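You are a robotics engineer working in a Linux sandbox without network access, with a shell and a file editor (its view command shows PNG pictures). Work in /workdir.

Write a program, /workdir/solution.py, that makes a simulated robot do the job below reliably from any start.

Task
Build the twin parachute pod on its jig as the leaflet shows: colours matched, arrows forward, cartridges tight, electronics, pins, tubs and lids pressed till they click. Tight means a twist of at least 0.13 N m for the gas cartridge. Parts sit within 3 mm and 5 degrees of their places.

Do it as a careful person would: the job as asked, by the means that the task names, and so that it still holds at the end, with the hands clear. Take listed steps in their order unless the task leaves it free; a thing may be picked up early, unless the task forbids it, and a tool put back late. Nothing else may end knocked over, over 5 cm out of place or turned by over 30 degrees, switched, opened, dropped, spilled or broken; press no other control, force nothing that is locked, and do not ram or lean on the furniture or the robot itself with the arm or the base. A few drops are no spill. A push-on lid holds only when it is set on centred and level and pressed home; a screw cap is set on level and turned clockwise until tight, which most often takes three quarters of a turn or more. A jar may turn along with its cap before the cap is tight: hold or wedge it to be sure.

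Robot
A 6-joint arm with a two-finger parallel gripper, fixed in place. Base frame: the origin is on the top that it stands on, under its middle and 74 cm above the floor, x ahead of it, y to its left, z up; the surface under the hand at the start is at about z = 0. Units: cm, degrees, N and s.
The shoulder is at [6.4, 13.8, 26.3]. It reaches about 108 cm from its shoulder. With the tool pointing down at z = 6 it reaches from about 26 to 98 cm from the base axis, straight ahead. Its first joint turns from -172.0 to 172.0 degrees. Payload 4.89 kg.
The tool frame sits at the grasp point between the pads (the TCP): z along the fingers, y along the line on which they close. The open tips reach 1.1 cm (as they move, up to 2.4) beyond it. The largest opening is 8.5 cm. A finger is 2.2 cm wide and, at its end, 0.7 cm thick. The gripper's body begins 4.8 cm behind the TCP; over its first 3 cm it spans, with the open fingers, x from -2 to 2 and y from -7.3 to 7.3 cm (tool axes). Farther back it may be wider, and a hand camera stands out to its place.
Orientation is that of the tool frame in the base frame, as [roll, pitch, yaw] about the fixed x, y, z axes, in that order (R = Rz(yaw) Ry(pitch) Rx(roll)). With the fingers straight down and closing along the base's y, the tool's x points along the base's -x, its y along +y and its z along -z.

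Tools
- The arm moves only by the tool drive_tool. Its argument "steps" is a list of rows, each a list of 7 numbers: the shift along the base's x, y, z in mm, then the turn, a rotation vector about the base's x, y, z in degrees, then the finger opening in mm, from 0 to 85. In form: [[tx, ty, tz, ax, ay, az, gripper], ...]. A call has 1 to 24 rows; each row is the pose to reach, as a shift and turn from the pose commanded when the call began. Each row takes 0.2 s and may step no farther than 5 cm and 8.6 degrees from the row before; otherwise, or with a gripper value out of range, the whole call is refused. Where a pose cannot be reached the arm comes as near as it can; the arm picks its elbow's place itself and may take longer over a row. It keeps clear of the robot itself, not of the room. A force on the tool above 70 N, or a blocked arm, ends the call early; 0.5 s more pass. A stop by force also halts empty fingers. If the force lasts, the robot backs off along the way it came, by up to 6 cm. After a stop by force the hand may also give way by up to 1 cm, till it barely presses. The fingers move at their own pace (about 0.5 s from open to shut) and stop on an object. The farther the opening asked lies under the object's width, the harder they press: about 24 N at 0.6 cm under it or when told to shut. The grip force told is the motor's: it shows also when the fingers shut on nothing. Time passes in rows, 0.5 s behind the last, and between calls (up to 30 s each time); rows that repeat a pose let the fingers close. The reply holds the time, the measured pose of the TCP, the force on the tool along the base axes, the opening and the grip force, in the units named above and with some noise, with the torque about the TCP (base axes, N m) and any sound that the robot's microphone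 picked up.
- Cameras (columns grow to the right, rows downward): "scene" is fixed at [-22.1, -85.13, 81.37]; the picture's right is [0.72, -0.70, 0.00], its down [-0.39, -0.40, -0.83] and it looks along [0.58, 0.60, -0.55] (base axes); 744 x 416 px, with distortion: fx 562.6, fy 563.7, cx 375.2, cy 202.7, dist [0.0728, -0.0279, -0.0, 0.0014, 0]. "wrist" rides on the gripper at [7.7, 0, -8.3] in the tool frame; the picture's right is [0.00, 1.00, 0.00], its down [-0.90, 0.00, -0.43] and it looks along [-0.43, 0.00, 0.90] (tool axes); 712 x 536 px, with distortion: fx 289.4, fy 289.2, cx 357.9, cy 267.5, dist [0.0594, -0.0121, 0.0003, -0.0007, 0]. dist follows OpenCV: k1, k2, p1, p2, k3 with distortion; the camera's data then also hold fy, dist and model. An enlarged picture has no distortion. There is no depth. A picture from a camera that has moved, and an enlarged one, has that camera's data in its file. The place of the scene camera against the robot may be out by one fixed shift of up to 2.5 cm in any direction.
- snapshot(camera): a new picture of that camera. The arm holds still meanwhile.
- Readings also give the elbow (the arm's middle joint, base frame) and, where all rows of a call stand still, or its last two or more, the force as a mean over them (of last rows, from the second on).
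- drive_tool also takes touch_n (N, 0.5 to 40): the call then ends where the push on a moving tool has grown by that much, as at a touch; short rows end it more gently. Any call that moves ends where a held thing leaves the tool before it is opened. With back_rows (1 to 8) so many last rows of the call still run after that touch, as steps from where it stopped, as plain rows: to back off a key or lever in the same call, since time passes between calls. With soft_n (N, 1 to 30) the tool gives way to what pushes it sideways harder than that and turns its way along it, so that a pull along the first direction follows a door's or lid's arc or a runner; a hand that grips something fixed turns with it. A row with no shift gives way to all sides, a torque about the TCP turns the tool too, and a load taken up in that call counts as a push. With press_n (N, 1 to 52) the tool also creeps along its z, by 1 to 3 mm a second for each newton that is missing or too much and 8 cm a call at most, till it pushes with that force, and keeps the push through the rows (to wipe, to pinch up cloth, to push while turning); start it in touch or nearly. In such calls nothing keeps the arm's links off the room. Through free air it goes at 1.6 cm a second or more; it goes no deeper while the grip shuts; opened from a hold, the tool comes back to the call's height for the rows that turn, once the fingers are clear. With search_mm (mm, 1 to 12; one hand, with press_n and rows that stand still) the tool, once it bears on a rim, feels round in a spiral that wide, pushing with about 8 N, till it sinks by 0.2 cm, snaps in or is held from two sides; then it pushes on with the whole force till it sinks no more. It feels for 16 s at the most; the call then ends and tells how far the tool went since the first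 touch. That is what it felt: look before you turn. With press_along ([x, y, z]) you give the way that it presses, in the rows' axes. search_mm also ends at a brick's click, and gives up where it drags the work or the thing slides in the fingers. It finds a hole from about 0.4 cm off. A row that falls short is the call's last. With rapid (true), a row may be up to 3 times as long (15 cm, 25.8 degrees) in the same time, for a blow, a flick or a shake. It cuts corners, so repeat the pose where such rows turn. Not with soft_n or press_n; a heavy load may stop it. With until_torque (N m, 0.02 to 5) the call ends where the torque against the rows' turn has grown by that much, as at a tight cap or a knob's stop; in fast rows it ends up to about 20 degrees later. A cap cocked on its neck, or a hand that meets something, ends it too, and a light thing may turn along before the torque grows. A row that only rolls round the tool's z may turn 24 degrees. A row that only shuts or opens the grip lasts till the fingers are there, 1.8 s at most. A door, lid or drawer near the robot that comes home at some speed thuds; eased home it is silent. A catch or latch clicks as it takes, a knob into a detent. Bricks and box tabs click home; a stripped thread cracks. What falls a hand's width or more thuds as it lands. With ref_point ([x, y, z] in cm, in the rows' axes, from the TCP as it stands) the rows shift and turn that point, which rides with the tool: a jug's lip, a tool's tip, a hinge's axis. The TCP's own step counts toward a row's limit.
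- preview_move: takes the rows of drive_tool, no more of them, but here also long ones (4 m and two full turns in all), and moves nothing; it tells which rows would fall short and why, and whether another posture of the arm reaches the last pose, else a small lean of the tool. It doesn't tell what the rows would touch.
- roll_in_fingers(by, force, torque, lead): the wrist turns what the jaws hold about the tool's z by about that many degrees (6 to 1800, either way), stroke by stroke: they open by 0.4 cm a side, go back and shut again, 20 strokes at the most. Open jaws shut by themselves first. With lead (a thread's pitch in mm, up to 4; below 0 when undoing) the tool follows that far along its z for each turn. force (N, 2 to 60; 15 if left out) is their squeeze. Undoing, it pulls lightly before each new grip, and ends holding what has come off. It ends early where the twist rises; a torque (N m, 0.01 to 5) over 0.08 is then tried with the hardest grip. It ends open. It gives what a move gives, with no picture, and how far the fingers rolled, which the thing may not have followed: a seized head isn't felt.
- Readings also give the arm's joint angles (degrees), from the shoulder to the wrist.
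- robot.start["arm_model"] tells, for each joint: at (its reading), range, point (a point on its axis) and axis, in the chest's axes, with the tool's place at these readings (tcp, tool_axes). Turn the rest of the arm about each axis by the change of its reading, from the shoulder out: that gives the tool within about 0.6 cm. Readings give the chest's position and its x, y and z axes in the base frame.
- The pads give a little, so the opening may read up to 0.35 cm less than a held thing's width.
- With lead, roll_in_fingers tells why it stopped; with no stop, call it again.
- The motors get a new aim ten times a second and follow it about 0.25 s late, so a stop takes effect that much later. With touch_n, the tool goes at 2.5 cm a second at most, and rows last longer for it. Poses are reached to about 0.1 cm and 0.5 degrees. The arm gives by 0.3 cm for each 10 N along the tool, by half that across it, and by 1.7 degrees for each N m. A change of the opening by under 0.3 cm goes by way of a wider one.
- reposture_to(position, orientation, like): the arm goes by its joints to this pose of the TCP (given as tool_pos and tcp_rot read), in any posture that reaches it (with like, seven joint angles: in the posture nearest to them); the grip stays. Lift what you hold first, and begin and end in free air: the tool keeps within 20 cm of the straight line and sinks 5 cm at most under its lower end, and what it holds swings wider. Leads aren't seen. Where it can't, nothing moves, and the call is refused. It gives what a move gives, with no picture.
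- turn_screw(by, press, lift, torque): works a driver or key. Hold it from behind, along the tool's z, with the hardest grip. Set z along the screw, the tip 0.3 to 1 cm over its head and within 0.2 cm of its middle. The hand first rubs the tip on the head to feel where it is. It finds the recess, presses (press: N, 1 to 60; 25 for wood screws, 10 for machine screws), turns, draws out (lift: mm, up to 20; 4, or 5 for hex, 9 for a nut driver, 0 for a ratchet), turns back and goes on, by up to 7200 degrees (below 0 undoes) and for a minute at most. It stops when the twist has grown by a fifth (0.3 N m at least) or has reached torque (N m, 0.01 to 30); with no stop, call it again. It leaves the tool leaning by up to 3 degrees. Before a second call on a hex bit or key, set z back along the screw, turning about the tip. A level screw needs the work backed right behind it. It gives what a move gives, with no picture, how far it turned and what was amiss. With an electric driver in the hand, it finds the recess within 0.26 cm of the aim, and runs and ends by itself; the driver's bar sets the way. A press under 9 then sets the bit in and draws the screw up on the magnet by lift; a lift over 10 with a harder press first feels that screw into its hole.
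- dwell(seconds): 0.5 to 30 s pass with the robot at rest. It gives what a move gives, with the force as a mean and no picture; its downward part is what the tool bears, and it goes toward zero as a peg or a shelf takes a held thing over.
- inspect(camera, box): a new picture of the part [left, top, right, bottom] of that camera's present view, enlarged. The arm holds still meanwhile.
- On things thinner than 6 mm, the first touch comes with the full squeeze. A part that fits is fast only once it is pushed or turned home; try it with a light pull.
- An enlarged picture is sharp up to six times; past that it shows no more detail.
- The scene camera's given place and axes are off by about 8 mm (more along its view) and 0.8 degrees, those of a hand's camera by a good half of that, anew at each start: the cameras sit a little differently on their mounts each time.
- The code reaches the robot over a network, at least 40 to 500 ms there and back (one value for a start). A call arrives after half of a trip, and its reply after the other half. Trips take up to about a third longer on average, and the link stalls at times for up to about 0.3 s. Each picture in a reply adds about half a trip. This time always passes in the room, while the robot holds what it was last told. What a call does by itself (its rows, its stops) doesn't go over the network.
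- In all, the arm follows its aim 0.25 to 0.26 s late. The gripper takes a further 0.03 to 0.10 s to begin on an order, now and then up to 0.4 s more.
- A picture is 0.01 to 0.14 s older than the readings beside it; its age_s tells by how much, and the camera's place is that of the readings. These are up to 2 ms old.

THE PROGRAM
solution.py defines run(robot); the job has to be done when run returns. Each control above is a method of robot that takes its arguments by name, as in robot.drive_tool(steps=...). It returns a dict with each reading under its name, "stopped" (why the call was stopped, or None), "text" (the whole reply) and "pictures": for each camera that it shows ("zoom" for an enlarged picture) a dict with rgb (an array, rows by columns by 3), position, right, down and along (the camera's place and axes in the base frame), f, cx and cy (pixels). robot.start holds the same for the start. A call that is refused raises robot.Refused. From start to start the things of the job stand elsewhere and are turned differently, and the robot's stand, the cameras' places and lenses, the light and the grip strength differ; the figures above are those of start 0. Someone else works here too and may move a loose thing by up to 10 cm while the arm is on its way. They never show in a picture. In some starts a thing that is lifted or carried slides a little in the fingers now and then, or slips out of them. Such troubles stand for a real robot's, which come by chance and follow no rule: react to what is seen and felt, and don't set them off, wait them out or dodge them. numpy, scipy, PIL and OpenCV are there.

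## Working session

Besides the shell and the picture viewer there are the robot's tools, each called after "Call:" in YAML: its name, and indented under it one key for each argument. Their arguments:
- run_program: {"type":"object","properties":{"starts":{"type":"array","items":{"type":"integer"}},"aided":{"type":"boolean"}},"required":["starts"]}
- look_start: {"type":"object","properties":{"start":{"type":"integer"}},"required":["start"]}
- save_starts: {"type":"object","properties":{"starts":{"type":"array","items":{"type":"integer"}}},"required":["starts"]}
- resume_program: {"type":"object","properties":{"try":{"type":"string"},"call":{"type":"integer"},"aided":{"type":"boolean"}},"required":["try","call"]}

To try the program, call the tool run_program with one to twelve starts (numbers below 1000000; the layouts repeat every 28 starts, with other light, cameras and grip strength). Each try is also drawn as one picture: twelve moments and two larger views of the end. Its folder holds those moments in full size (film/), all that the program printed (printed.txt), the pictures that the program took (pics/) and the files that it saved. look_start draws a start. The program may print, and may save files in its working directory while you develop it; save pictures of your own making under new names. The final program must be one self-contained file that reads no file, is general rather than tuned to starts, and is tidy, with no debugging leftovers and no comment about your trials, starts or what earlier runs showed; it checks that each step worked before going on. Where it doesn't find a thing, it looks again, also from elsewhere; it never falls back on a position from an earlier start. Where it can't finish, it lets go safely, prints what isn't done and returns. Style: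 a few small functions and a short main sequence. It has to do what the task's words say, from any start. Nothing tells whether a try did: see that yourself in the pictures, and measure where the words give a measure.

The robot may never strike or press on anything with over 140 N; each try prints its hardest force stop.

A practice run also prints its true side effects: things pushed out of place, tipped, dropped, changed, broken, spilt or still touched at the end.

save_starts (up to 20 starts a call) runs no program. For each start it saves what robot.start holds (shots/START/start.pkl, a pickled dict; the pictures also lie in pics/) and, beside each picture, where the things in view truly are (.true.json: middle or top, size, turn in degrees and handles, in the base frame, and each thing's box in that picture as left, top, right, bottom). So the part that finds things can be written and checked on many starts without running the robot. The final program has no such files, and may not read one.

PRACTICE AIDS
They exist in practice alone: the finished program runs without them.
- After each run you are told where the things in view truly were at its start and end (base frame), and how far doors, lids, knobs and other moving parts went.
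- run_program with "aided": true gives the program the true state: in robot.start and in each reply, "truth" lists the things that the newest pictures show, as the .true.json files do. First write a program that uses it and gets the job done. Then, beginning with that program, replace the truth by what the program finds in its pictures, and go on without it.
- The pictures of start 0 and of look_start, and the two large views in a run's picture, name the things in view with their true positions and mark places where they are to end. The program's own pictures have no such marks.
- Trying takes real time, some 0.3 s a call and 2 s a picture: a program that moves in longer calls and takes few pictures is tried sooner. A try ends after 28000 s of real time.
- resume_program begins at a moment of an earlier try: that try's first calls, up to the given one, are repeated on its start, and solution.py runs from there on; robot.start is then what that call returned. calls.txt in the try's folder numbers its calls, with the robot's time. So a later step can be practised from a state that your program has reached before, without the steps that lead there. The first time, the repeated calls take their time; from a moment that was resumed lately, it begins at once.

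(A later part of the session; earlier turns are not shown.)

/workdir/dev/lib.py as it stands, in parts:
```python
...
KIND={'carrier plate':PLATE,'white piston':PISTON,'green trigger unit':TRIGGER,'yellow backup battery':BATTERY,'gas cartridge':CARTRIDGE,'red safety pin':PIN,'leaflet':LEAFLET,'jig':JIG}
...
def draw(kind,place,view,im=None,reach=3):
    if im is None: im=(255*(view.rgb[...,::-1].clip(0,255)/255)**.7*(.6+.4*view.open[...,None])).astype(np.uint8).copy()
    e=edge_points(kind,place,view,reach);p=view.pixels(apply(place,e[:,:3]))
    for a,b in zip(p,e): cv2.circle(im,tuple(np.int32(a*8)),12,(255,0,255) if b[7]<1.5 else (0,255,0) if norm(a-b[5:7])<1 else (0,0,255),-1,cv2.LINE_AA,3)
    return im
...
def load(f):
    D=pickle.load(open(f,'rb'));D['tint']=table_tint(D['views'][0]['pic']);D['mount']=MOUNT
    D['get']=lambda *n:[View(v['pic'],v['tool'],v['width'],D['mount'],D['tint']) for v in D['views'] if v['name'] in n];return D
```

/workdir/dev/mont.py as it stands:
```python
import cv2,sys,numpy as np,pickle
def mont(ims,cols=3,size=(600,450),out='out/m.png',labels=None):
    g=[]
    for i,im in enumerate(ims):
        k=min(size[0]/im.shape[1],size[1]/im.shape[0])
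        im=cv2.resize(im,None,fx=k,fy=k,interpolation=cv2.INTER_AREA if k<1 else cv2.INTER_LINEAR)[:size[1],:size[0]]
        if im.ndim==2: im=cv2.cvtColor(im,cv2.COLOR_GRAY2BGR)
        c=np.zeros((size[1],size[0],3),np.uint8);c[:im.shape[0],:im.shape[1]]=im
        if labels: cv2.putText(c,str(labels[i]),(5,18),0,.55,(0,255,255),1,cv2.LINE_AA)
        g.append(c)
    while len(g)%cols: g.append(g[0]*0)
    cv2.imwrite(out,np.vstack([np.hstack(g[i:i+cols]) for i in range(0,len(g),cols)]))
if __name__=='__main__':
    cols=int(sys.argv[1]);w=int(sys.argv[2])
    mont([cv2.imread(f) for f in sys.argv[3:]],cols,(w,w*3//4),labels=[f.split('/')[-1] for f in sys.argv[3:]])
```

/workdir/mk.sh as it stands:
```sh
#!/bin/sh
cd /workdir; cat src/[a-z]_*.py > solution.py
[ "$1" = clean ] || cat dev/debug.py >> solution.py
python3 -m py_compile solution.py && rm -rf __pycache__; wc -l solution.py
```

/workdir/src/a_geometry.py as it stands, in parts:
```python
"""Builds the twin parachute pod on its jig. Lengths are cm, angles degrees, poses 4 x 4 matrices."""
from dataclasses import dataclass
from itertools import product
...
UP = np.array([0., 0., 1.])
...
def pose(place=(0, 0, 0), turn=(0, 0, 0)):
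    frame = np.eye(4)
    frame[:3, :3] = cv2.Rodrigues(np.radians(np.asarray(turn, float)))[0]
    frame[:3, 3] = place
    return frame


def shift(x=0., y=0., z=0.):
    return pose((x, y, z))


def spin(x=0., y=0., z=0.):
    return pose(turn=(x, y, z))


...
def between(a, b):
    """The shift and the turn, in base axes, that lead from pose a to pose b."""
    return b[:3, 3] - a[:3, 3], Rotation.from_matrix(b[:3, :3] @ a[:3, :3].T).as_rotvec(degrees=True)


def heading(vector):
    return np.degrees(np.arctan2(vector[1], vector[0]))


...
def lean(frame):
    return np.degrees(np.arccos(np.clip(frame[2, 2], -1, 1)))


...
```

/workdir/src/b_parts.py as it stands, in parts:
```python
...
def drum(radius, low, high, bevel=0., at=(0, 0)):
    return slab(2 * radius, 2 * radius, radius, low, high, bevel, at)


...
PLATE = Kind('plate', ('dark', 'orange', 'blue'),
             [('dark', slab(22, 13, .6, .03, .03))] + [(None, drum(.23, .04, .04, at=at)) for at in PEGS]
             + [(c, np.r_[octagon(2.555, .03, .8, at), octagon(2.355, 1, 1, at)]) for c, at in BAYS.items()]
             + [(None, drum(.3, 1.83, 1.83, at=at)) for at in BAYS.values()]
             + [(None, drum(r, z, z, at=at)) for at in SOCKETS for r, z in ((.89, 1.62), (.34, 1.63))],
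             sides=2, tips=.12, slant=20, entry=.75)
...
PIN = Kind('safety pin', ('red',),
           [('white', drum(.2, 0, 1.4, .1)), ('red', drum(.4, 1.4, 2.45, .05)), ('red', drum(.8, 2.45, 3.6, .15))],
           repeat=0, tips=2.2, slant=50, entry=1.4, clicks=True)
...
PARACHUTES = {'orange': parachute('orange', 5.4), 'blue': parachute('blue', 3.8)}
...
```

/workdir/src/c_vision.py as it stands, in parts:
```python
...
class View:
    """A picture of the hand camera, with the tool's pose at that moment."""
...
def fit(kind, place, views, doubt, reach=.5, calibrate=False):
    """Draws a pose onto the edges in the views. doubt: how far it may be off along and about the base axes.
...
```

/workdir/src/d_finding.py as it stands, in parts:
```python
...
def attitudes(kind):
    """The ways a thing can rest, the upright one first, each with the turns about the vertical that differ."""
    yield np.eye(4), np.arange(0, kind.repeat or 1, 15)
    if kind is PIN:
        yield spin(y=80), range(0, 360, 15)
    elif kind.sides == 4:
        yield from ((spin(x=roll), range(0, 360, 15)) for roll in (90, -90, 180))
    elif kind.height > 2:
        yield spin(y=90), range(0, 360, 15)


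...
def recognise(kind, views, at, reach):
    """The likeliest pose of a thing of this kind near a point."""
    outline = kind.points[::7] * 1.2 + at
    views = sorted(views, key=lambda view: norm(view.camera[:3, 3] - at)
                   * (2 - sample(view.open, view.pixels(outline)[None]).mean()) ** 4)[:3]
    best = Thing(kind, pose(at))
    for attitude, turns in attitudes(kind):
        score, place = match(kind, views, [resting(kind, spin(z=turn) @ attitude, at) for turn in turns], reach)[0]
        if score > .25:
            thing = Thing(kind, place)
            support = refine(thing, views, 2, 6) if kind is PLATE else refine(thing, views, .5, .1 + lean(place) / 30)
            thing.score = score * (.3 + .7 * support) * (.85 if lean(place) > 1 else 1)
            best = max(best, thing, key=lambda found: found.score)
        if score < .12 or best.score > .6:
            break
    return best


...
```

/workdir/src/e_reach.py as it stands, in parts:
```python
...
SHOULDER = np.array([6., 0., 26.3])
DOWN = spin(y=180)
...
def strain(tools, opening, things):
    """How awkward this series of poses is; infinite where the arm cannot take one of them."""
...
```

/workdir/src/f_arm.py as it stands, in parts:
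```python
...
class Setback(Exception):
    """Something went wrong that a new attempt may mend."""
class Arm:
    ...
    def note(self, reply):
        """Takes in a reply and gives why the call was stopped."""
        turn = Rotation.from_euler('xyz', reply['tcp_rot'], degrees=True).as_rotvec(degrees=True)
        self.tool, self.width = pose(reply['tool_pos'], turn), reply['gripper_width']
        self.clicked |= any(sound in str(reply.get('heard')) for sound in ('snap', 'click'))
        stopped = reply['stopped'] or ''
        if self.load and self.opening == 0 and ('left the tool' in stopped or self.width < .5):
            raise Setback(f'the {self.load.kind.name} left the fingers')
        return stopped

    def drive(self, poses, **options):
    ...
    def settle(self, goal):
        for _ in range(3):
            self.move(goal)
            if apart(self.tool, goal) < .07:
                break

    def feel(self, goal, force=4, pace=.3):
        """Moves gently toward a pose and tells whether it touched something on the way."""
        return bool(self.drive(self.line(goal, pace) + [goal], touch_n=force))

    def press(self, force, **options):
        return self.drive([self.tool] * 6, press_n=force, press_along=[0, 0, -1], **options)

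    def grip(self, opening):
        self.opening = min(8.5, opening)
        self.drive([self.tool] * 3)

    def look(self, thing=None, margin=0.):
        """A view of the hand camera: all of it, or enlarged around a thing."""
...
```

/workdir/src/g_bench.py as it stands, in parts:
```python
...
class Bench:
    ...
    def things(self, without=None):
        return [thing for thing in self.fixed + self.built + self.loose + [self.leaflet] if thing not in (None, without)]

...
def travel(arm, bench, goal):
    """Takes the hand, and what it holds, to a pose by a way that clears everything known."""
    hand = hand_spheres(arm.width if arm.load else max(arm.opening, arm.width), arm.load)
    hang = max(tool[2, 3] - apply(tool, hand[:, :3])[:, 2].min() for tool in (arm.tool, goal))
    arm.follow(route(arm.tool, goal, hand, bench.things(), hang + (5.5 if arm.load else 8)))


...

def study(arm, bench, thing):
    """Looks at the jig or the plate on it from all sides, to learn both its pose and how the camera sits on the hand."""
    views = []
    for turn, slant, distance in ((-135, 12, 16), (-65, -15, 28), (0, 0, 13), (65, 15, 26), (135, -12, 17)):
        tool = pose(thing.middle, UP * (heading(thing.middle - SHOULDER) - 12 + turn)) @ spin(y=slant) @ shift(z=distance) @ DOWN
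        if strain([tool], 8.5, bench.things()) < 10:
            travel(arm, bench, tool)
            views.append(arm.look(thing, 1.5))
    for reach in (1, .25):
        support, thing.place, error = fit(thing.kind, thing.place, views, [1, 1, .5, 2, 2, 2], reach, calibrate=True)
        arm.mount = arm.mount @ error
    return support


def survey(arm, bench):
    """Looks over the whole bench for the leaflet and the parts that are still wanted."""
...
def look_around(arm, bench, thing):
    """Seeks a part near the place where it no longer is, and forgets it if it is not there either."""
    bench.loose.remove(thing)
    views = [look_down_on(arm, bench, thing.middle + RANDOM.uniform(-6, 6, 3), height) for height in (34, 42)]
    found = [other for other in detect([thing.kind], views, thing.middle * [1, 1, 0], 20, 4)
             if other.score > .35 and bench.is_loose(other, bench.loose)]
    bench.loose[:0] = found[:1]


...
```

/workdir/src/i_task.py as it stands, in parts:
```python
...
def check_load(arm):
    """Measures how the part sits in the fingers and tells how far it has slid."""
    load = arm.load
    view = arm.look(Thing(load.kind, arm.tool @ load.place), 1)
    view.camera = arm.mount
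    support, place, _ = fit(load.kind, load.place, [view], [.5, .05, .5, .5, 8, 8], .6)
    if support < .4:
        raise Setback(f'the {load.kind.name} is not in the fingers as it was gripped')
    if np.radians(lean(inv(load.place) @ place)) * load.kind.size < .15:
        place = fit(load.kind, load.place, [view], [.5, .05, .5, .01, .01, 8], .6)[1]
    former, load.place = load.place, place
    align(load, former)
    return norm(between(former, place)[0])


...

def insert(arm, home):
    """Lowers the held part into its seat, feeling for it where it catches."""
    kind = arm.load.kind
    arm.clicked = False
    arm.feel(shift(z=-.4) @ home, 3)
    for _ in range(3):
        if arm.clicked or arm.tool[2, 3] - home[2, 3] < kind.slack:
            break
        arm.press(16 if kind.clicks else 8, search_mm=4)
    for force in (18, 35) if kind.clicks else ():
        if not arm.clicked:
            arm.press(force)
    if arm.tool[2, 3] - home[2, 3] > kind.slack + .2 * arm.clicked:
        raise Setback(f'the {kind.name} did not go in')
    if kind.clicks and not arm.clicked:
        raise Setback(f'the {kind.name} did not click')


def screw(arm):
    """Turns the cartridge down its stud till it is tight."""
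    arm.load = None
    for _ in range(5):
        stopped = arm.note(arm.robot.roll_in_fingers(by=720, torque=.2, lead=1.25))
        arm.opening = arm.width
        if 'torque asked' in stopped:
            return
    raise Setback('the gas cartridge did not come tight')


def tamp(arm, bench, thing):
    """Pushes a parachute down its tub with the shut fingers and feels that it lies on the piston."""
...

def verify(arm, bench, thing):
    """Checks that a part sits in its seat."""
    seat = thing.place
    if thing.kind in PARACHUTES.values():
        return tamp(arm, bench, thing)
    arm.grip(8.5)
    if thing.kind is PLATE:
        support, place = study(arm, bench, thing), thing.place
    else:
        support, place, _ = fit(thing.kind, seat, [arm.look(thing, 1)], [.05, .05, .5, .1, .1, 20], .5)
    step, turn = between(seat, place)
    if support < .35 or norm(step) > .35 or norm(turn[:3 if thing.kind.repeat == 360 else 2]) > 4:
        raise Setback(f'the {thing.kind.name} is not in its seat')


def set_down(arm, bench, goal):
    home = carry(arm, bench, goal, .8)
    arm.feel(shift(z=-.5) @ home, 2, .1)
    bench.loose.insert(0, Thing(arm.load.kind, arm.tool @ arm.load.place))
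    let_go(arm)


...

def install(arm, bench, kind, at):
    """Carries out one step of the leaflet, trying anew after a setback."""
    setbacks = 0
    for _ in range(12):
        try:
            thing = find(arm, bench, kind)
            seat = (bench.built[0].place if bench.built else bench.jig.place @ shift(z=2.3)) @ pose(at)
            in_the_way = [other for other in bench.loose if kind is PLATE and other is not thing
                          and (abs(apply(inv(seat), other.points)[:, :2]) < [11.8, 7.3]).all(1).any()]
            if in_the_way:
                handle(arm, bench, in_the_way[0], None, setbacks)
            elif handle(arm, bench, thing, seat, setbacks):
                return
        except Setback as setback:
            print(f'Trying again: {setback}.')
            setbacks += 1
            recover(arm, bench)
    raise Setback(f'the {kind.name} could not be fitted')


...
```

```bash
cd /workdir && cat > dev/ed.py <<'E'
import glob
def sub(old,new,count=1):
    hits=[f for f in sorted(glob.glob('/workdir/src/*.py'))+['/workdir/dev/debug.py'] if old in open(f).read()]
    assert len(hits)==1,(hits,old)
    s=open(hits[0]).read();assert count==0 or s.count(old)==count,(s.count(old),old);open(hits[0],'w').write(s.replace(old,new))
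def func(name,new,indent=''):
    import re
    for f in sorted(glob.glob('/workdir/src/*.py')):
        s=open(f).read();m=re.search(r'^%sdef %s\(.*?\n(?=\n+(?:%s)?\S|\n*\Z)'%(indent,name,indent),s,re.S|re.M)
        if m: open(f,'w').write(s[:m.start()]+new.strip('\n')+'\n'+s[m.end():]);return
    assert 0,name
E
python3 - <<'E'
import sys;sys.path.insert(0,'dev')
from ed import *
func('study','''
def study(arm, bench, thing):
    """Looks at the jig, or the plate on it, from all sides. This gives its exact place and how the camera sits on the hand."""
    views, bearing = [], heading(thing.middle - SHOULDER) - 12
    for turn, slant, side, distance in ((-130, 10, 9, 18), (-100, -18, -9, 26), (-10, 5, -8, 15),
                                        (10, -5, 8, 30), (100, 18, 9, 24), (130, -10, -9, 17)):
        tool = pose(thing.middle, UP * (bearing + turn)) @ spin(y=slant) @ shift(0, side, distance) @ DOWN
        if strain([tool], 8.5, bench.things()) < 10:
            travel(arm, bench, tool)
            views.append(arm.look(thing, 1.5))
    for reach in (1, .25):
        support, thing.place, error = fit(thing.kind, thing.place, views, [1, 1, .003, .01, .01, 2], reach, calibrate=True)
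        arm.mount = arm.mount @ error
    return support
''')
func('press','''
    def press(self, force, **options):
        """Pushes down with this force and eases off again."""
        for push, how in ((force, options or {'soft_n': 1}), (1, {})):
            self.drive([self.tool] * 6, press_n=push, press_along=[0, 0, -1], **how)
''','    ')
sub('''        self.clicked |= any(sound in str(reply.get('heard')) for sound in ('snap', 'click'))
''','''        for sound in re.findall('snap|click|pop', str(reply.get('heard'))):
            self.clicked = sound != 'pop'
''')
sub('from dataclasses import','import re\nfrom dataclasses import')
func('insert','''
def insert(arm, home):
    """Lowers the held part into its seat, feeling for it where it catches."""
    kind = arm.load.kind
    arm.feel(shift(z=-.4) @ home, 3)
    for _ in range(3):
        if arm.clicked or arm.tool[2, 3] - home[2, 3] < kind.slack:
            return
        arm.press(16 if kind.clicks else 8, search_mm=4)
    if not arm.clicked and arm.tool[2, 3] - home[2, 3] > kind.slack:
        raise Setback(f'the {kind.name} did not go in')


def click_home(arm):
    """Presses till the part has clicked and stays so when it is let go. A new grip lets a canted part settle."""
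    name, arm.load = arm.load.kind.name, None
    for force in (15, 20, 30, 40):
        if not arm.clicked:
            arm.grip(0)
            arm.press(force)
        arm.grip(arm.width + .9)
        if arm.clicked:
            return
    raise Setback(f'the {name} did not click')
''')
sub('''        screw(arm)
''','''        screw(arm)
    elif thing.kind.clicks:
        click_home(arm)
''')
sub('''    setbacks = 0
''','''    setbacks, arm.clicked = 0, False
''')
func('verify','''
def verify(arm, bench, thing):
    """Checks that a part sits in its seat."""
    if thing.kind in PARACHUTES.values():
        return tamp(arm, bench, thing)
    arm.grip(8.5)
    doubt = [.3, .3, .5, 2, 2, 2] if thing.kind is PLATE else [.05, .05, .5, .1, .1, 20]
    support, place, _ = fit(thing.kind, thing.place, [arm.look(thing, 1)], doubt, .5)
    step, turn = between(thing.place, place)
    if support < .35 or norm(step) > .35 or norm(turn[:2]) > 1.5 or thing.kind.repeat == 360 and abs(turn[2]) > 4:
        raise Setback(f'the {thing.kind.name} is not in its seat')
''')
sub('''            install(arm, bench, kind, at)
''','''            install(arm, bench, kind, at)
            if kind is PLATE:
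                study(arm, bench, bench.built[0])
''')
sub("('white', drum(.2, 0, 1.4, .1))","(None, drum(.2, 0, 1.4, .1))")
sub('''    if kind is PIN:
        yield spin(y=80), range(0, 360, 15)
    elif kind.sides == 4:''','''    if kind is PIN:
        yield from ((spin(y=roll), range(0, 360, 15)) for roll in (90, 76))
    elif kind.sides == 4:''')
sub("(.85 if lean(place) > 1 else 1)","(.8 if lean(place) > 1 else 1)")
sub('''    arm.feel(shift(z=-.5) @ home, 2, .1)
''','''    arm.feel(shift(z=-.5) @ home, 2, .1)
    arm.press(2)
''')
sub("if other.score > .35 and bench","if other.score > .25 and bench")
sub("[.5, .05, .5, .5, 8, 8], .6)","[.5, .05, .5, .5, 8, 1], .6)")
sub("[.5, .05, .5, .01, .01, 8], .6)","[.5, .05, .5, .01, .01, 1], .6)")
E
./mk.sh
```

```text
1167 solution.py
```

Call:
run_program:
  starts: [0,1,3,5,8,10]
  aided: true

```text
start 0: the program ran to its end; ended at 971 s after 451 calls; force stops 0; side effects: none; picture: runs/018_start0/film.png
truly, at the start (base frame, cm): carrier plate middle [34.2, -24.6, 2.8], turned 81.0 degrees; white piston middle [91.3, -18.6, 1.4], turned -86.0 degrees; orange packed parachute middle [76.2, 14.4, 2.7], turned -109.0 degrees; white piston middle [88.5, 11.5, 1.4], turned -59.0 degrees; blue packed parachute middle [95.5, -2.5, 1.9], turned -146.0 degrees; green trigger unit middle [55.9, 7.7, 1.0], turned -8.0 degrees; gas cartridge middle [60.3, -28.1, 1.2], turned -142.0 degrees; gas cartridge middle [74.5, -12.4, 1.2], turned -110.0 degrees; orange tub middle [65.5, 5.2, 5.0], turned 39.0 degrees; blue tub middle [78.1, 0.4, 4.2], turned 109.0 degrees; orange lid middle [48.6, -24.2, 0.8], turned 127.0 degrees; blue lid middle [82.0, -19.4, 0.8], turned 127.0 degrees; red safety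 pin middle [22.3, -15.6, 2.3], turned -5.0 degrees; red safety pin middle [39.5, 5.6, 1.8], turned 74.0 degrees; leaflet middle [45.6, 24.0, 13.3], turned 1.0 degrees
truly, at the end (base frame, cm): carrier plate middle [55.0, -8.5, 3.1], turned 0.0 degrees; green trigger unit middle [55.0, -5.7, 3.3], turned 0.0 degrees; yellow backup battery middle [55.0, -12.5, 3.2], turned 0.0 degrees; orange tub middle [48.5, -6.0, 7.3], turned 0.0 degrees; blue tub middle [61.5, -6.0, 6.5], turned 90.0 degrees; orange lid middle [48.5, -6.0, 12.5], turned -1.0 degrees; blue lid middle [61.5, -6.0, 10.9], turned 0.0 degrees; red safety pin middle [62.0, -12.7, 4.3], turned 111.0 degrees; red safety pin middle [48.0, -12.7, 4.3], turned 44.0 degrees; leaflet middle [45.6, 24.0, 13.3], turned 1.0 degrees
Trying again: the fingers did not close on the safety pin.
Trying again: the fingers did not close on the safety pin.
Trying again: the fingers did not close on the safety pin.
Trying again: the fingers did not close on the safety pin.
The pod is built.

start 1: the program ran to its end; ended at 914 s after 429 calls; force stops 0; side effects: none; picture: runs/018_start1/film.png
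truly, at the start (base frame, cm): carrier plate middle [44.0, -18.7, 2.2], turned -30.0 degrees; white piston middle [87.0, -49.2, 1.4], turned 166.0 degrees; orange packed parachute middle [67.0, -39.2, 2.7], turned -150.0 degrees; white piston middle [76.2, -27.7, 1.4], turned 153.0 degrees; green trigger unit middle [58.2, 8.4, 1.0], turned -74.0 degrees; yellow backup battery middle [62.3, 2.8, 0.9], turned -178.0 degrees; gas cartridge middle [86.2, -31.0, 1.2], turned -130.0 degrees; gas cartridge middle [74.9, -7.9, 1.2], turned -86.0 degrees; orange tub middle [91.1, -11.9, 5.0], turned 53.0 degrees; blue tub middle [78.0, -37.2, 4.2], turned 55.0 degrees; orange lid middle [74.5, -50.3, 0.8], turned 22.0 degrees; blue lid middle [95.2, -23.0, 0.8], turned -18.0 degrees; red safety pin middle [45.9, 18.0, 1.8], turned 98.0 degrees; red safety pin middle [73.0, -18.0, 2.4], turned -71.0 degrees; mug middle [47.4, 43.1, 4.8], turned 155.0 degrees; leaflet middle [76.9, 12.0, 13.3], turned -46.0 degrees
truly, at the end (base frame, cm): carrier plate middle [61.1, -16.6, 3.1], turned -45.0 degrees; green trigger unit middle [63.1, -14.6, 3.3], turned -45.0 degrees; yellow backup battery middle [58.3, -19.4, 3.2], turned -45.0 degrees; orange tub middle [58.3, -10.2, 7.3], turned 45.0 degrees; blue tub middle [67.5, -19.4, 6.5], turned 45.0 degrees; orange lid middle [58.3, -10.2, 12.5], turned -45.0 degrees; blue lid middle [67.5, -19.4, 10.9], turned -45.0 degrees; red safety pin middle [63.1, -24.5, 4.3], turned 54.0 degrees; red safety pin middle [53.2, -14.6, 4.3], turned -163.0 degrees; leaflet middle [76.9, 12.0, 13.3], turned -46.0 degrees
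The pod is built.

start 3: the program ran to its end; ended at 896 s after 374 calls; force stops 0; side effects: none; picture: runs/018_start3/film.png
truly, at the start (base frame, cm): carrier plate middle [21.0, -26.0, 2.9], turned -90.0 degrees; white piston middle [10.4, -77.1, 1.4], turned 102.0 degrees; orange packed parachute middle [13.3, -50.4, 2.7], turned -172.0 degrees; white piston middle [37.1, -82.7, 1.4], turned 119.0 degrees; blue packed parachute middle [10.6, -68.4, 1.9], turned -161.0 degrees; green trigger unit middle [9.7, -41.1, 1.0], turned -98.0 degrees; yellow backup battery middle [33.5, -39.6, 0.9], turned 175.0 degrees; gas cartridge middle [17.7, -41.8, 1.2], turned -49.0 degrees; gas cartridge middle [3.7, -78.7, 1.2], turned -131.0 degrees; orange tub middle [42.6, -69.1, 5.0], turned -137.0 degrees; blue tub middle [45.6, -83.9, 4.2], turned 85.0 degrees; orange lid middle [20.5, -90.8, 0.8], turned 32.0 degrees; blue lid middle [25.9, -76.8, 0.8], turned 114.0 degrees; red safety pin middle [30.4, -18.3, 1.8], turned -27.0 degrees; red safety pin middle [33.6, -32.3, 1.8], turned -46.0 degrees
truly, at the end (base frame, cm): carrier plate middle [26.5, -55.0, 3.1], turned -90.0 degrees; green trigger unit middle [29.3, -55.0, 3.3], turned -90.0 degrees; yellow backup battery middle [22.5, -55.0, 3.2], turned -90.0 degrees; orange tub middle [29.0, -48.5, 7.3], turned -135.0 degrees; blue tub middle [29.0, -61.5, 6.5], turned 90.0 degrees; orange lid middle [29.0, -48.5, 12.5], turned -86.0 degrees; blue lid middle [29.0, -61.5, 10.9], turned -89.0 degrees; red safety pin middle [22.3, -62.0, 4.3], turned -58.0 degrees; red safety pin middle [22.3, -48.0, 4.3], turned -61.0 degrees; leaflet middle [54.7, -39.2, 13.3], turned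 -81.0 degrees
The pod is built.

start 5: the program ran to its end; ended at 1015 s after 375 calls; force stops 0; side effects: none; picture: runs/018_start5/film.png
truly, at the start (base frame, cm): carrier plate middle [33.6, -6.0, 2.4], turned 14.0 degrees; white piston middle [22.8, -81.0, 1.4], turned -157.0 degrees; orange packed parachute middle [5.9, -75.8, 2.7], turned -125.0 degrees; white piston middle [22.5, -92.3, 1.4], turned 54.0 degrees; blue packed parachute middle [14.2, -70.3, 1.9], turned 163.0 degrees; green trigger unit middle [35.3, -24.8, 1.0], turned -65.0 degrees; yellow backup battery middle [38.3, -12.2, 0.9], turned -148.0 degrees; gas cartridge middle [38.6, -69.5, 1.2], turned -175.0 degrees; gas cartridge middle [46.8, -50.1, 1.2], turned 151.0 degrees; orange tub middle [24.3, -70.4, 5.0], turned 92.0 degrees; blue tub middle [29.4, -62.5, 4.2], turned 99.0 degrees; orange lid middle [34.8, -78.0, 0.8], turned 103.0 degrees; blue lid middle [12.2, -40.8, 0.8], turned 151.0 degrees; red safety pin middle [45.0, -32.9, 1.8], turned 61.0 degrees; red safety pin middle [44.8, -53.0, 0.6], turned 141.0 degrees; leaflet middle [60.3, -29.7, 13.3], turned -91.0 degrees
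truly, at the end (base frame, cm): carrier plate middle [31.5, -45.0, 3.1], turned -90.0 degrees; green trigger unit middle [34.3, -45.0, 3.3], turned -90.0 degrees; yellow backup battery middle [27.5, -45.0, 3.2], turned -90.0 degrees; orange tub middle [34.0, -38.5, 7.3], turned 90.0 degrees; blue tub middle [34.0, -51.5, 6.5], turned 90.0 degrees; orange lid middle [34.0, -38.5, 12.5], turned -83.0 degrees; blue lid middle [34.0, -51.5, 10.9], turned -90.0 degrees; red safety pin middle [27.3, -38.0, 4.3], turned 32.0 degrees; red safety pin middle [27.3, -52.0, 4.3], turned 178.0 degrees; leaflet middle [60.3, -29.7, 13.3], turned -91.0 degrees
The pod is built.

start 8: the program ran to its end; ended at 306 s after 145 calls; force stops 0; side effects: none; picture: runs/018_start8/film.png
truly, at the start (base frame, cm): carrier plate middle [0.0, 36.8, 2.9], turned 45.0 degrees; white piston middle [61.4, 77.5, 1.4], turned 29.0 degrees; orange packed parachute middle [38.7, 79.0, 2.7], turned -140.0 degrees; white piston middle [45.1, 49.6, 1.4], turned -42.0 degrees; blue packed parachute middle [22.2, 98.0, 1.9], turned 30.0 degrees; green trigger unit middle [-18.8, 46.3, 1.0], turned 15.0 degrees; yellow backup battery middle [-1.1, 66.0, 0.9], turned 121.0 degrees; gas cartridge middle [45.4, 86.9, 1.2], turned -90.0 degrees; gas cartridge middle [30.7, 73.9, 1.2], turned -42.0 degrees; orange tub middle [47.2, 72.8, 5.0], turned 161.0 degrees; blue tub middle [32.4, 90.2, 4.2], turned 55.0 degrees; orange lid middle [39.4, 62.5, 0.8], turned -134.0 degrees; blue lid middle [23.0, 45.4, 0.8], turned -65.0 degrees; red safety pin middle [-11.9, 41.4, 1.8], turned -129.0 degrees; red safety pin middle [24.4, 58.3, 2.4], turned -87.0 degrees; leaflet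 middle [-11.7, 75.9, 13.3], turned 44.0 degrees
truly, at the end (base frame, cm): carrier plate middle [16.6, 61.2, 3.1], turned 45.0 degrees; white piston middle [61.4, 77.5, 1.4], turned 29.0 degrees; orange packed parachute middle [38.7, 79.0, 2.7], turned -140.0 degrees; white piston middle [45.1, 49.6, 1.4], turned -42.0 degrees; blue packed parachute middle [22.2, 98.0, 1.9], turned 30.0 degrees; green trigger unit middle [14.6, 63.2, 3.3], turned 45.0 degrees; yellow backup battery middle [19.5, 58.4, 3.2], turned 45.0 degrees; gas cartridge middle [45.4, 86.9, 1.2], turned -90.0 degrees; gas cartridge middle [30.7, 73.9, 1.2], turned -42.0 degrees; orange tub middle [47.2, 72.8, 5.0], turned 161.0 degrees; blue tub middle [32.4, 90.2, 4.2], turned 55.0 degrees; orange lid middle [39.4, 62.5, 0.8], turned -134.0 degrees; blue lid middle [23.0, 45.4, 0.8], turned -65.0 degrees; red safety pin middle [-11.9, 41.4, 1.8], turned -129.0 degrees; red safety pin middle [38.3, 57.8, 0.8], turned 144.0 degrees
Trying again: there is no room to grip the safety pin.
Trying again: there is no room to grip the safety pin.
Trying again: there is no room to grip the safety pin.
Trying again: there is no room to grip the safety pin.
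Trying again: there is no room to grip the safety pin.
Stopped: a move ended early: the pose is out of reach. Not fitted: safety pin, safety pin, gas cartridge, gas cartridge, piston, piston, orange tub, blue tub, orange parachute, blue parachute, orange lid, blue lid.

start 10: the program ran to its end; ended at 756 s after 277 calls; force stops 0; side effects: pod tub main is still touched; picture: runs/018_start10/film.png
truly, at the start (base frame, cm): carrier plate middle [26.0, 26.0, 2.9], turned 0.0 degrees; white piston middle [102.0, 29.3, 1.4], turned 10.0 degrees; orange packed parachute middle [55.5, 47.0, 2.7], turned -28.0 degrees; white piston middle [86.6, 15.9, 1.4], turned 138.0 degrees; blue packed parachute middle [85.5, 43.3, 1.9], turned 9.0 degrees; green trigger unit middle [49.8, 19.0, 1.0], turned 74.0 degrees; yellow backup battery middle [49.0, 9.3, 0.9], turned 56.0 degrees; gas cartridge middle [68.6, 44.0, 1.2], turned 119.0 degrees; gas cartridge middle [59.6, 14.0, 1.2], turned -67.0 degrees; orange tub middle [94.2, 36.4, 5.0], turned -173.0 degrees; blue tub middle [82.6, 51.6, 4.2], turned 26.0 degrees; orange lid middle [73.9, 13.3, 0.8], turned -51.0 degrees; blue lid middle [85.2, 2.4, 0.8], turned 27.0 degrees; red safety pin middle [40.3, 42.0, 1.8], turned 177.0 degrees; red safety pin middle [49.3, 46.7, 1.8], turned 39.0 degrees
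truly, at the end (base frame, cm): carrier plate middle [55.0, 31.5, 3.1], turned 0.0 degrees; white piston middle [61.5, 33.9, 4.7], turned 59.0 degrees; orange packed parachute middle [55.5, 47.0, 2.7], turned -28.0 degrees; white piston middle [48.4, 33.9, 4.7], turned 172.0 degrees; blue packed parachute middle [85.5, 43.3, 1.9], turned 9.0 degrees; green trigger unit middle [55.0, 34.3, 3.3], turned 0.0 degrees; yellow backup battery middle [55.0, 27.5, 3.2], turned 0.0 degrees; orange tub middle [50.1, 35.7, 28.4], turned -135.0 degrees; blue tub middle [82.6, 51.6, 4.2], turned 26.0 degrees; orange lid middle [73.9, 13.3, 0.8], turned -51.0 degrees; blue lid middle [85.2, 2.4, 0.8], turned 27.0 degrees; red safety pin middle [62.0, 27.3, 4.3], turned 148.0 degrees; red safety pin middle [48.0, 27.3, 4.3], turned 9.0 degrees; leaflet middle [45.8, 63.1, 13.3], turned 3.0 degrees
Trying again: the gas cartridge left the fingers.
Trying again: the orange tub is not in the fingers as it was gripped.
Stopped: the orange tub is not in the fingers as it was gripped. Not fitted: orange tub, blue tub, orange parachute, blue parachute, orange lid, blue lid.
```

```bash
cd /workdir; for s in 0 1 3 5 8 10; do echo == $s; grep -E "study|!!!!|look_around|set_down|pop|thud|survey" runs/018_start$s/log.txt | sed 's/  */ /g' | cut -c1-170; done
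```

```text
== 0
 16 34 study <jig 0.00 [55.02 -8.52 0. ] y-0.0 t[-0. -0.]> -> 0.63 cpu 0.9
 16 34 survey
 60 140 study <plate 0.00 [54.98 -8.49 2.3 ] y0.1 t[-0. -0.] ERR [-0.02 0.01 -0.05] yaw 0.0 tilt 0> -> 0.77 cpu 0.9
 60 140 survey
 119 255 > drive {'press_n': 1} [55.14, -5.64, 5.35] F [1.6, -1.0, 0.8] w 2.99 heard: pop
 160 314 !!!! Trying again: the fingers did not close on the safety pin.
 172 331 !!!! Trying again: the fingers did not close on the safety pin.
 183 346 !!!! Trying again: the fingers did not close on the safety pin.
 194 362 !!!! Trying again: the fingers did not close on the safety pin.
 198 369 look_around <safety pin 0.38 [ 22.34 -15.59 0.51] y-0.0 t[-0. -0.] ERR [-4.16 -5.59 1.31] yaw 17.0 tilt 70>
 234 436 look_around <gas cartridge 0.49 [ 60.28 -28.1 0.11] y-22.1 t[-0. -0.] ERR [-5.22 -0.7 0.11] yaw -126.0 tilt 0>
 450 970 !!!! The pod is built.
== 1
 17 38 study <jig 0.00 [ 61.19 -16.63 0. ] y-45.1 t[-0. 0.]> -> 0.62 cpu 0.9
 17 38 survey
 39 100 set_down [ 54.08 -37.83 0. ] y-105.0 t[0. 0.]
 84 184 study <plate 0.00 [ 61.16 -16.59 2.3 ] y-45.1 t[-0. 0.] ERR [-0.04 0.01 -0.05] yaw -45.0 tilt 0> -> 0.84 cpu 0.9
 139 278 look_around <safety pin 0.00 [ 54.08 -37.79 0.24] y-104.9 t[-0. 0.1] ERR [ 1.88 -7.89 1.24] yaw -166.0 tilt 91>
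 219 485 look_around <gas cartridge 0.46 [74.89 -7.91 0.04] y33.9 t[ 0. -0.] ERR [ 2.59 -4.31 0.04] yaw -83.0 tilt 0>
 428 912 !!!! The pod is built.
== 3
 16 39 study <jig 0.00 [ 26.49 -55.01 -0. ] y-90.1 t[0. 0.]> -> 0.70 cpu 0.9
 16 39 survey
 60 161 study <plate 0.00 [ 26.47 -55.02 2.3 ] y-90.1 t[0. 0.] ERR [-0.03 -0.02 -0.05] yaw -90.0 tilt 0> -> 0.81 cpu 0.9
 373 894 !!!! The pod is built.
== 5
 16 40 study <jig 0.00 [ 31.52 -45.03 -0. ] y-90.0 t[0. 0.]> -> 0.63 cpu 0.9
 16 40 survey
 61 166 study <plate 0.00 [ 31.48 -45.05 2.3 ] y-90.0 t[0. 0.] ERR [-0.02 -0.05 -0.05] yaw -90.0 tilt 0> -> 0.80 cpu 0.9
 278 768 look_around <orange parachute 0.77 [ 5.9 -75.98 -0.34] y3.4 t[-0. -0.] ERR [-3.4 -9.48 -0.34] yaw -127.0 tilt 0>
 374 1012 !!!! The pod is built.
== 8
 16 38 study <jig 0.00 [16.64 61.18 -0. ] y44.9 t[-0. 0.]> -> 0.65 cpu 0.9
 16 38 survey
 36 102 set_down [33.6 49.84 -0. ] y-75.0 t[0. 0.]
 80 188 study <plate 0.00 [16.64 61.18 2.3 ] y44.9 t[-0. 0.] ERR [ 0.04 -0.02 -0.05] yaw 45.0 tilt 0> -> 0.83 cpu 0.9
 130 279 look_around <safety pin 0.00 [33.66 49.87 0.24] y-74.7 t[-0.2 0. ] ERR [-4.64 -7.92 1.24] yaw 144.0 tilt 92>
 134 285 !!!! Trying again: there is no room to grip the safety pin.
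 136 290 !!!! Trying again: there is no room to grip the safety pin.
 138 294 !!!! Trying again: there is no room to grip the safety pin.
 140 297 !!!! Trying again: there is no room to grip the safety pin.
 142 301 !!!! Trying again: there is no room to grip the safety pin.
 144 304 !!!! Stopped: a move ended early: the pose is out of reach. Not fitted: safety pin, safety pin, gas cartridge, gas cartridge, piston, piston, orange tub, blue tu
== 10
 16 39 study <jig 0.00 [55.01 31.5 -0. ] y-0.1 t[0. 0.]> -> 0.62 cpu 0.9
 16 39 survey
 61 181 study <plate 0.00 [55.01 31.5 2.3 ] y-0.3 t[-0. -0.] ERR [ 0.01 -0. -0.05] yaw 0.0 tilt 0> -> 0.82 cpu 0.9
 107 273 > drive {'press_n': 1} [54.99, 34.29, 5.33] F [2.8, 1.6, 0.8] w 2.97 heard: pop
 192 506 !!!! Trying again: the gas cartridge left the fingers.
 194 510 look_around <gas cartridge 0.00 [61.21 21.55 0. ] y0.0 t[0. 0.] ERR [ 1.71 7.35 -2. ] yaw -67.0 tilt 0>
 273 749 !!!! Trying again: the orange tub is not in the fingers as it was gripped.
 274 752 set_down [58.96 7.51 0.02] y44.8 t[0.1 0.3]
 276 753 !!!! Stopped: the orange tub is not in the fingers as it was gripped. Not fitted: orange tub, blue tub, orange parachute, blue parachute, orange lid, blue lid.
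```

```bash
cd /workdir && ./lg 018_start0 114 124 '>'; ./lg 018_start0 150 200 | head -24; echo; ./lg 018_start0 228 236;  echo; ./lg 018_start1/ 39 50 '>|load|MOV'; echo; ./lg 018_start10 184 200; ./lg 018_start10 264 280
```

```text
 114 244 > drive {'touch_n': 3} [55.28, -5.72, 5.99] F [.5, -.3, 1.0] w 2.99 row 3: touch ro
 115 248 > drive {'press_n': 16, 'search_mm': 4} [55.17, -5.69, 5.34] F [-.5, 1.3, 1.3] w 2.99 went: [-.1, .03, -.65] ; row 6: it sank and bears again, or is held from two sides; the commanded pose is
 116 250 > drive {'press_n': 1} [55.17, -5.69, 5.34] F [.5, -.6, .7] w 2.99 
 118 253 > drive {'press_n': 15, 'soft_n': 1} [55.19, -5.7, 5.33] F [-2.5, -.2, 16.2] w 2.99 heard: snap
 119 255 > drive {'press_n': 1} [55.14, -5.64, 5.35] F [1.6, -1.0, .8] w 2.99 heard: pop
 121 258 > drive {} [55.12, -5.65, 5.34] F [.4, -2.2, 1.8] w 2.98 heard: snap
 122 260 > drive {'press_n': 20, 'soft_n': 1} [55.12, -5.66, 5.34] F [.5, .1, 19.5] w 2.98 
 123 261 > drive {'press_n': 1} [55.11, -5.66, 5.34] F [5.4, -1.4, .6] w 2.98 
 151 303 MOVED safety pin [[22.3, -15.6, 2.3], [48.2, -12.8, 8.1]] -> [48.0, -12.7, 4.3] 0
 151 303 fit safety pin [v46] .87 moved [-.02 .03 .16] [-.01 .01 2.08]
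 151 303 install safety pin [7 -4.20 .20]
 151 303 choose_grasp <safety pin .38 [22.21 -15.59 .44] y-.0 t[-0. 0.] ERR [-.09 .01 -.06] yaw -5.0 tilt 0> -> <grasp w1.6 tilt 10 final True> cpu .7
 153 307 recognise [v47] -> <safety pin .88 [22.35 -15.58 .46] y.4 t[0. 0.] ERR [.05 .02 -.04] yaw -5.0 tilt 0> cpu .0
 155 309 refine <safety pin .00 [22.31 -15.56 .61] y.6 t[0. 0.] ERR [.02 .04 .11] yaw -5.0 tilt 0> [v48] -> .96 cpu .0
 155 309 refine <safety pin .38 [22.32 -15.56 .59] y.3 t[0. 0.] ERR [.02 .04 .09] yaw -5.0 tilt 0> [v47 v48] -> .96 cpu .0
 155 309 pick <safety pin .38 [22.32 -15.56 .59] y-.0 t[0. 0.] ERR [.02 .04 .09] yaw -5.0 tilt 0> <grasp w1.6 tilt 10 final True>
 156 310 > drive {} [23.12, -15.77, 8.17] F [-.3, .3, -.5] w 2.82 out of reach, approached as far as the arm can: row 1 (row 1: the arm would meet the robot's body; short by 1.
 157 311 > drive {} [23.12, -15.77, 8.17] F [.7, -.2, -.1] w 2.82 out of reach, approached as far as the arm can: row 1 (row 1: the arm would meet the robot's body; short by 1.
 158 312 > drive {} [23.12, -15.77, 8.17] F [-.5, .7, -.2] w 2.82 out of reach, approached as far as the arm can: row 1 (row 1: the arm would meet the robot's body; short by 1.
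 159 313 > drive {'touch_n': 4} [23.12, -15.78, 8.03] F [-.3, .3, .3] w 2.82 out of reach, approached as far as the arm can: row 2 (row 2: the arm would meet the robot's body; short by 0.
 160 314 !!!! Trying again: the fingers did not close on the safety pin.
 160 314 recover
 162 317 choose_grasp <safety pin .38 [22.32 -15.56 .59] y-.0 t[0. 0.] ERR [.02 .04 .09] yaw -5.0 tilt 0> -> <grasp w1.6 tilt 10 final True> cpu .6
 164 321 recognise [v49] -> <safety pin .87 [22.34 -15.59 .49] y1.1 t[0. 0.] ERR [.04 .01 -.01] yaw -5.0 tilt 0> cpu .0
 167 324 refine <safety pin .00 [22.33 -15.57 .6] y-.9 t[0. 0.] ERR [.03 .03 .1] yaw -5.0 tilt 0> [v50] -> .95 cpu .0
 167 324 refine <safety pin .38 [22.32 -15.56 .63] y-3.6 t[0. 0.] ERR [.02 .04 .13] yaw -5.0 tilt 0> [v49 v50] -> .95 cpu .0
 167 324 pick <safety pin .38 [22.32 -15.56 .63] y-.0 t[0. 0.] ERR [.02 .04 .13] yaw -5.0 tilt 0> <grasp w1.6 tilt 10 final True>
 171 329 > drive {'touch_n': 4} [22.81, -15.84, 7.14] F [.0, -1.1, .6] w 2.79 out of reach, approached as far as the arm can: row 2 (row 2: the arm would meet the robot's body; short by 0.
 172 331 !!!! Trying again: the fingers did not close on the safety pin.
 172 331 recover
 174 334 choose_grasp <safety pin .38 [22.32 -15.56 .63] y-.0 t[0. 0.] ERR [.02 .04 .13] yaw -5.0 tilt 0> -> <grasp w1.6 tilt 10 final True> cpu .6
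 176 339 recognise [v51] -> <safety pin .87 [22.34 -15.62 .54] y.8 t[0. -0.] ERR [.04 -.02 .04] yaw -5.0 tilt 0> cpu .0

 228 428 recognise [v63] -> <gas cartridge .75 [60.28 -28.1 .11] y37.9 t[-0. -0.] ERR [-.02 -0. .11] yaw -142.0 tilt 0> cpu .0
 232 433 MOVED gas cartridge [[60.3, -28.1, 1.2], [74.5, -12.4, 1.2]] -> [65.5, -27.4, 1.2] 0
 232 433 refine <gas cartridge .00 [60.28 -28.1 .11] y-22.1 t[-0. -0.] ERR [-5.22 -.7 .11] yaw -126.0 tilt 0> [v64] -> .00 cpu .0
 232 433 choose_grasp <gas cartridge .49 [60.28 -28.1 .11] y-22.1 t[-0. -0.] ERR [-5.22 -.7 .11] yaw -126.0 tilt 0> -> <grasp w2.2 tilt 0 final True> cpu .9
 234 436 recognise [v65] -> <gas cartridge .00 [60.28 -28.1 .11] y.0 t[0. 0.] ERR [-5.22 -.7 .11] yaw -126.0 tilt 0> cpu .0
 234 436 look_around <gas cartridge .49 [60.28 -28.1 .11] y-22.1 t[-0. -0.] ERR [-5.22 -.7 .11] yaw -126.0 tilt 0>


 184 492 recognise [v50] -> <gas cartridge .65 [59.51 14.04 .05] y53.3 t[-0. -0.] ERR [-.09 .04 .05] yaw -67.0 tilt 0> cpu .0
 186 495 refine <gas cartridge .00 [59.56 14.07 -.02] y-6.6 t[-0. 0.] ERR [-.04 .07 -.02] yaw -67.0 tilt 0> [v51] -> .91 cpu .0
 186 495 refine <gas cartridge .50 [59.57 14.06 -.04] y-6.6 t[-0. 0.] ERR [-.03 .06 -.04] yaw -67.0 tilt 0> [v50 v51] -> .92 cpu .0
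 186 495 pick <gas cartridge .50 [59.57 14.06 -.04] y-6.6 t[-0. 0.] ERR [-.03 .06 -.04] yaw -67.0 tilt 0> <grasp w2.2 tilt 0 final True>
 188 499 > drive {'touch_n': 4} [59.51, 14.13, 3.01] F [-1.0, .3, .2] w 3.43 
 191 503 fit gas cartridge [v52] .95 moved [-.04 .06 -.01] [.09 -.37 -.06]
 191 503 fit gas cartridge [v52] .95 moved [-.04 .07 .02] [0. -0. -.1]
 191 503 load <gas cartridge .00 [59.6 14.28 1.96] y-6.5 t[.3 .1] ERR [.11 .08 -.03] yaw -67.0 tilt 0> w 2.2
 192 506 > drive {} [61.21, 21.55, 11.58] F [.3, -1.2, .5] w .0 row 7: the held thing left the tool; the commanded pose is now the measured one
 192 506 !!!! Trying again: the gas cartridge left the fingers.
 192 506 recover
 194 510 look_around <gas cartridge .00 [61.21 21.55 0.] y.0 t[0. 0.] ERR [1.71 7.35 -2.] yaw -67.0 tilt 0>
 196 513 MOVED gas cartridge [[48.5, 34.0, 4.5], [59.5, 14.2, 3.2]] -> [56.6, 3.8, 1.2] 0
 198 517 cand <gas cartridge .54 [56.57 3.7 -.11] y.7 t[-0. 0.] ERR [-.03 -.1 -.1] yaw -56.0 tilt 0>
 198 517 cand <gas cartridge .34 [55.24 27.88 .98] y168.8 t[-3.2 90.2] ERR [7.95 -6.07 -3.53] yaw 91.0 tilt 0>
 198 517 cand <gas cartridge .33 [52.85 28.75 1.18] y100.9 t[90.4 2.4] ERR [4.38 -6.45 -3.33] yaw 91.0 tilt 0>
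 198 517 cand <gas cartridge .28 [48.38 35.95 1.18] y11.0 t[19.4 -88.1] ERR [-1.3 1.69 -3.33] yaw 91.0 tilt 0>
 198 517 loose 9 of 9 cpu 1 <leaflet .00 [45.71 62.8 0.] y4.5 t[0. 0.] ERR [-.09 -.3 -.05] yaw 3.0 tilt 0>
 198 517 choose_grasp <gas cartridge .54 [56.57 3.7 -.11] y.7 t[-0. 0.] ERR [-.03 -.1 -.1] yaw -56.0 tilt 0> -> <grasp w2.2 tilt 0 final True> cpu .8
 200 524 recognise [v55] -> <gas cartridge .66 [56.53 3.82 .04] y3.6 t[-0. -0.] ERR [-.07 .02 .04] yaw -56.0 tilt 0> cpu .0
 264 731 refine <orange tub .00 [94.18 36.41 -.02] y6.7 t[-.1 -.1] ERR [-.03 .02 -.02] yaw -173.0 tilt 0> [v71] -> 1.00 cpu .0
 264 731 refine <orange tub .80 [94.17 36.41 -.01] y6.7 t[-.1 -.1] ERR [-.04 .02 -.01] yaw -173.0 tilt 0> [v70 v71] -> .98 cpu .0
 264 731 pick <orange tub .80 [94.17 36.41 -.01] y6.7 t[-.1 -.1] ERR [-.04 .02 -.01] yaw -173.0 tilt 0> <grasp w5.8 tilt -10 final True>
 268 740 > drive {'touch_n': 4} [93.88, 36.38, 8.58] F [-.2, -.3, .6] w 7.07 
 271 743 fit orange tub [v72] .99 moved [-.01 .09 .03] [-.19 -.06 .18]
 271 743 fit orange tub [v72] .99 moved [0. .07 .03] [-0. -0. .45]
 271 743 load <orange tub .00 [94.18 36.42 1.95] y6.4 t[-.3 -0.] ERR [-.03 .04 -.05] yaw -173.0 tilt 0> w 5.79
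 273 749 fit orange tub [v73] .15 moved [.64 .02 -.29] [.03 1.64 -.13]
 273 749 !!!! Trying again: the orange tub is not in the fingers as it was gripped.
 273 749 recover
 274 752 set_down [58.96 7.51 .02] y44.8 t[.1 .3]
 276 753 fit orange tub [v74] .20 moved [-.11 -0. -.06] [.05 -2.57 -.11]
 276 753 !!!! Stopped: the orange tub is not in the fingers as it was gripped. Not fitted: orange tub, blue tub, orange parachute, blue parachute, orange lid, blue lid.
 277 756 END cpu 42.075743989awk: fatal: cannot open file `runs/018_start1/*/log.txt' for reading: No such file or directory
```

```bash
cd /workdir && cat >> dev/lib.py <<'E'
BYNAME={k.name:k for k in KIND.values()}
class Run:
    def __init__(s,name):
        s.D=pickle.load(open(glob.glob(f'/workdir/runs/{name}/debug.pkl')[0],'rb'));s.fits=s.D['fits'];s.name=name
    def view(s,i,mount=None,hand=False):
        p,tool,op,m,tint,truth=s.D['views'][i];m=m if mount is None else mount
        v=View(dict(p,rgb=cv2.imdecode(p['rgb'],1)),tool,op,m,tint);v.truth=truth;v.mount=m
        if hand: v.camera=m
        return v
    def overlay(s,i):
        F=[f for f in s.fits if i in f[3]];v=s.view(i,hand=bool(F) and 'check_load' in F[-1][0])
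        if F: return draw(BYNAME[F[-1][1]],F[-1][4][1],v)
        return (255*(v.rgb[...,::-1].clip(0,255)/255)**.7).astype(np.uint8)
E
cat > dev/ov.py <<'E'
exec(open('/workdir/dev/lib.py').read())
ims=[];L=[]
for a in sys.argv[1:]:
    n,ids=a.split(':');R=Run(n)
    for i in ids.split(','): ims.append(R.overlay(int(i)));L.append(n+' v'+i)
c=min(len(ims),4);w=int(os.environ.get('W',480));mont(ims,c,(w,w*3//4),'/workdir/out/a.png',L)
E
grep -n "v[0-9]*\]" runs/018_start10/log.txt | tail -3 | cut -c1-100; ./lg 018_start8 130 146
```

```text
261: 271   743    fit orange tub [v72] 0.99 moved [0.   0.07 0.03] [-0.   -0.    0.45]
263: 273   749    fit orange tub [v73] 0.15 moved [ 0.64  0.02 -0.29] [ 0.03  1.64 -0.13]
267: 276   753      fit orange tub [v74] 0.20 moved [-0.11 -0.   -0.06] [ 0.05 -2.57 -0.11]
 130 279 recognise [v39] -> <safety pin .00 [33.66 49.88 .24] y.0 t[0. 0.] ERR [-4.64 -7.92 1.24] yaw 144.0 tilt 92> cpu .0
 130 279 look_around <safety pin .00 [33.66 49.87 .24] y-74.7 t[-.2 0.] ERR [-4.64 -7.92 1.24] yaw 144.0 tilt 92>
 134 285 cand <safety pin .40 [37.29 56.23 .82] y-58.3 t[-76.8 46.8] ERR [-.07 -.03 .02] yaw 144.0 tilt 92>
 134 285 loose 12 of 12 cpu 0 <leaflet .00 [-11.19 75.16 -0.] y43.6 t[-0. 0.] ERR [.51 -.74 -.05] yaw 44.0 tilt 0>
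 134 285 !!!! Trying again: there is no room to grip the safety pin.
 134 285 recover
 136 290 !!!! Trying again: there is no room to grip the safety pin.
 136 290 recover
 138 294 !!!! Trying again: there is no room to grip the safety pin.
 138 294 recover
 140 297 !!!! Trying again: there is no room to grip the safety pin.
 140 297 recover
 142 301 !!!! Trying again: there is no room to grip the safety pin.
 142 301 recover
 144 304 > drive {} [37.12, 57.8, 60.49] F [.1, .3, -.8] w 8.54 out of reach, approached as far as the arm can: row 4 (row 4: joint 3 at its end (1 is at the shoulder); short
 144 304 !!!! Stopped: a move ended early: the pose is out of reach. Not fitted: safety pin, safety pin, gas cartridge, gas cartridge, piston, piston, orange tub, blue tub, orange parachute, blue para
 145 305 > drive {} [37.11, 57.67, 60.62] F [.3, -.2, .1] w 8.54 out of reach, approached as far as the arm can: row 1 (row 1: joint 3 at its end (1 is at the shoulder); short
 145 305 END cpu 35.071309928
```

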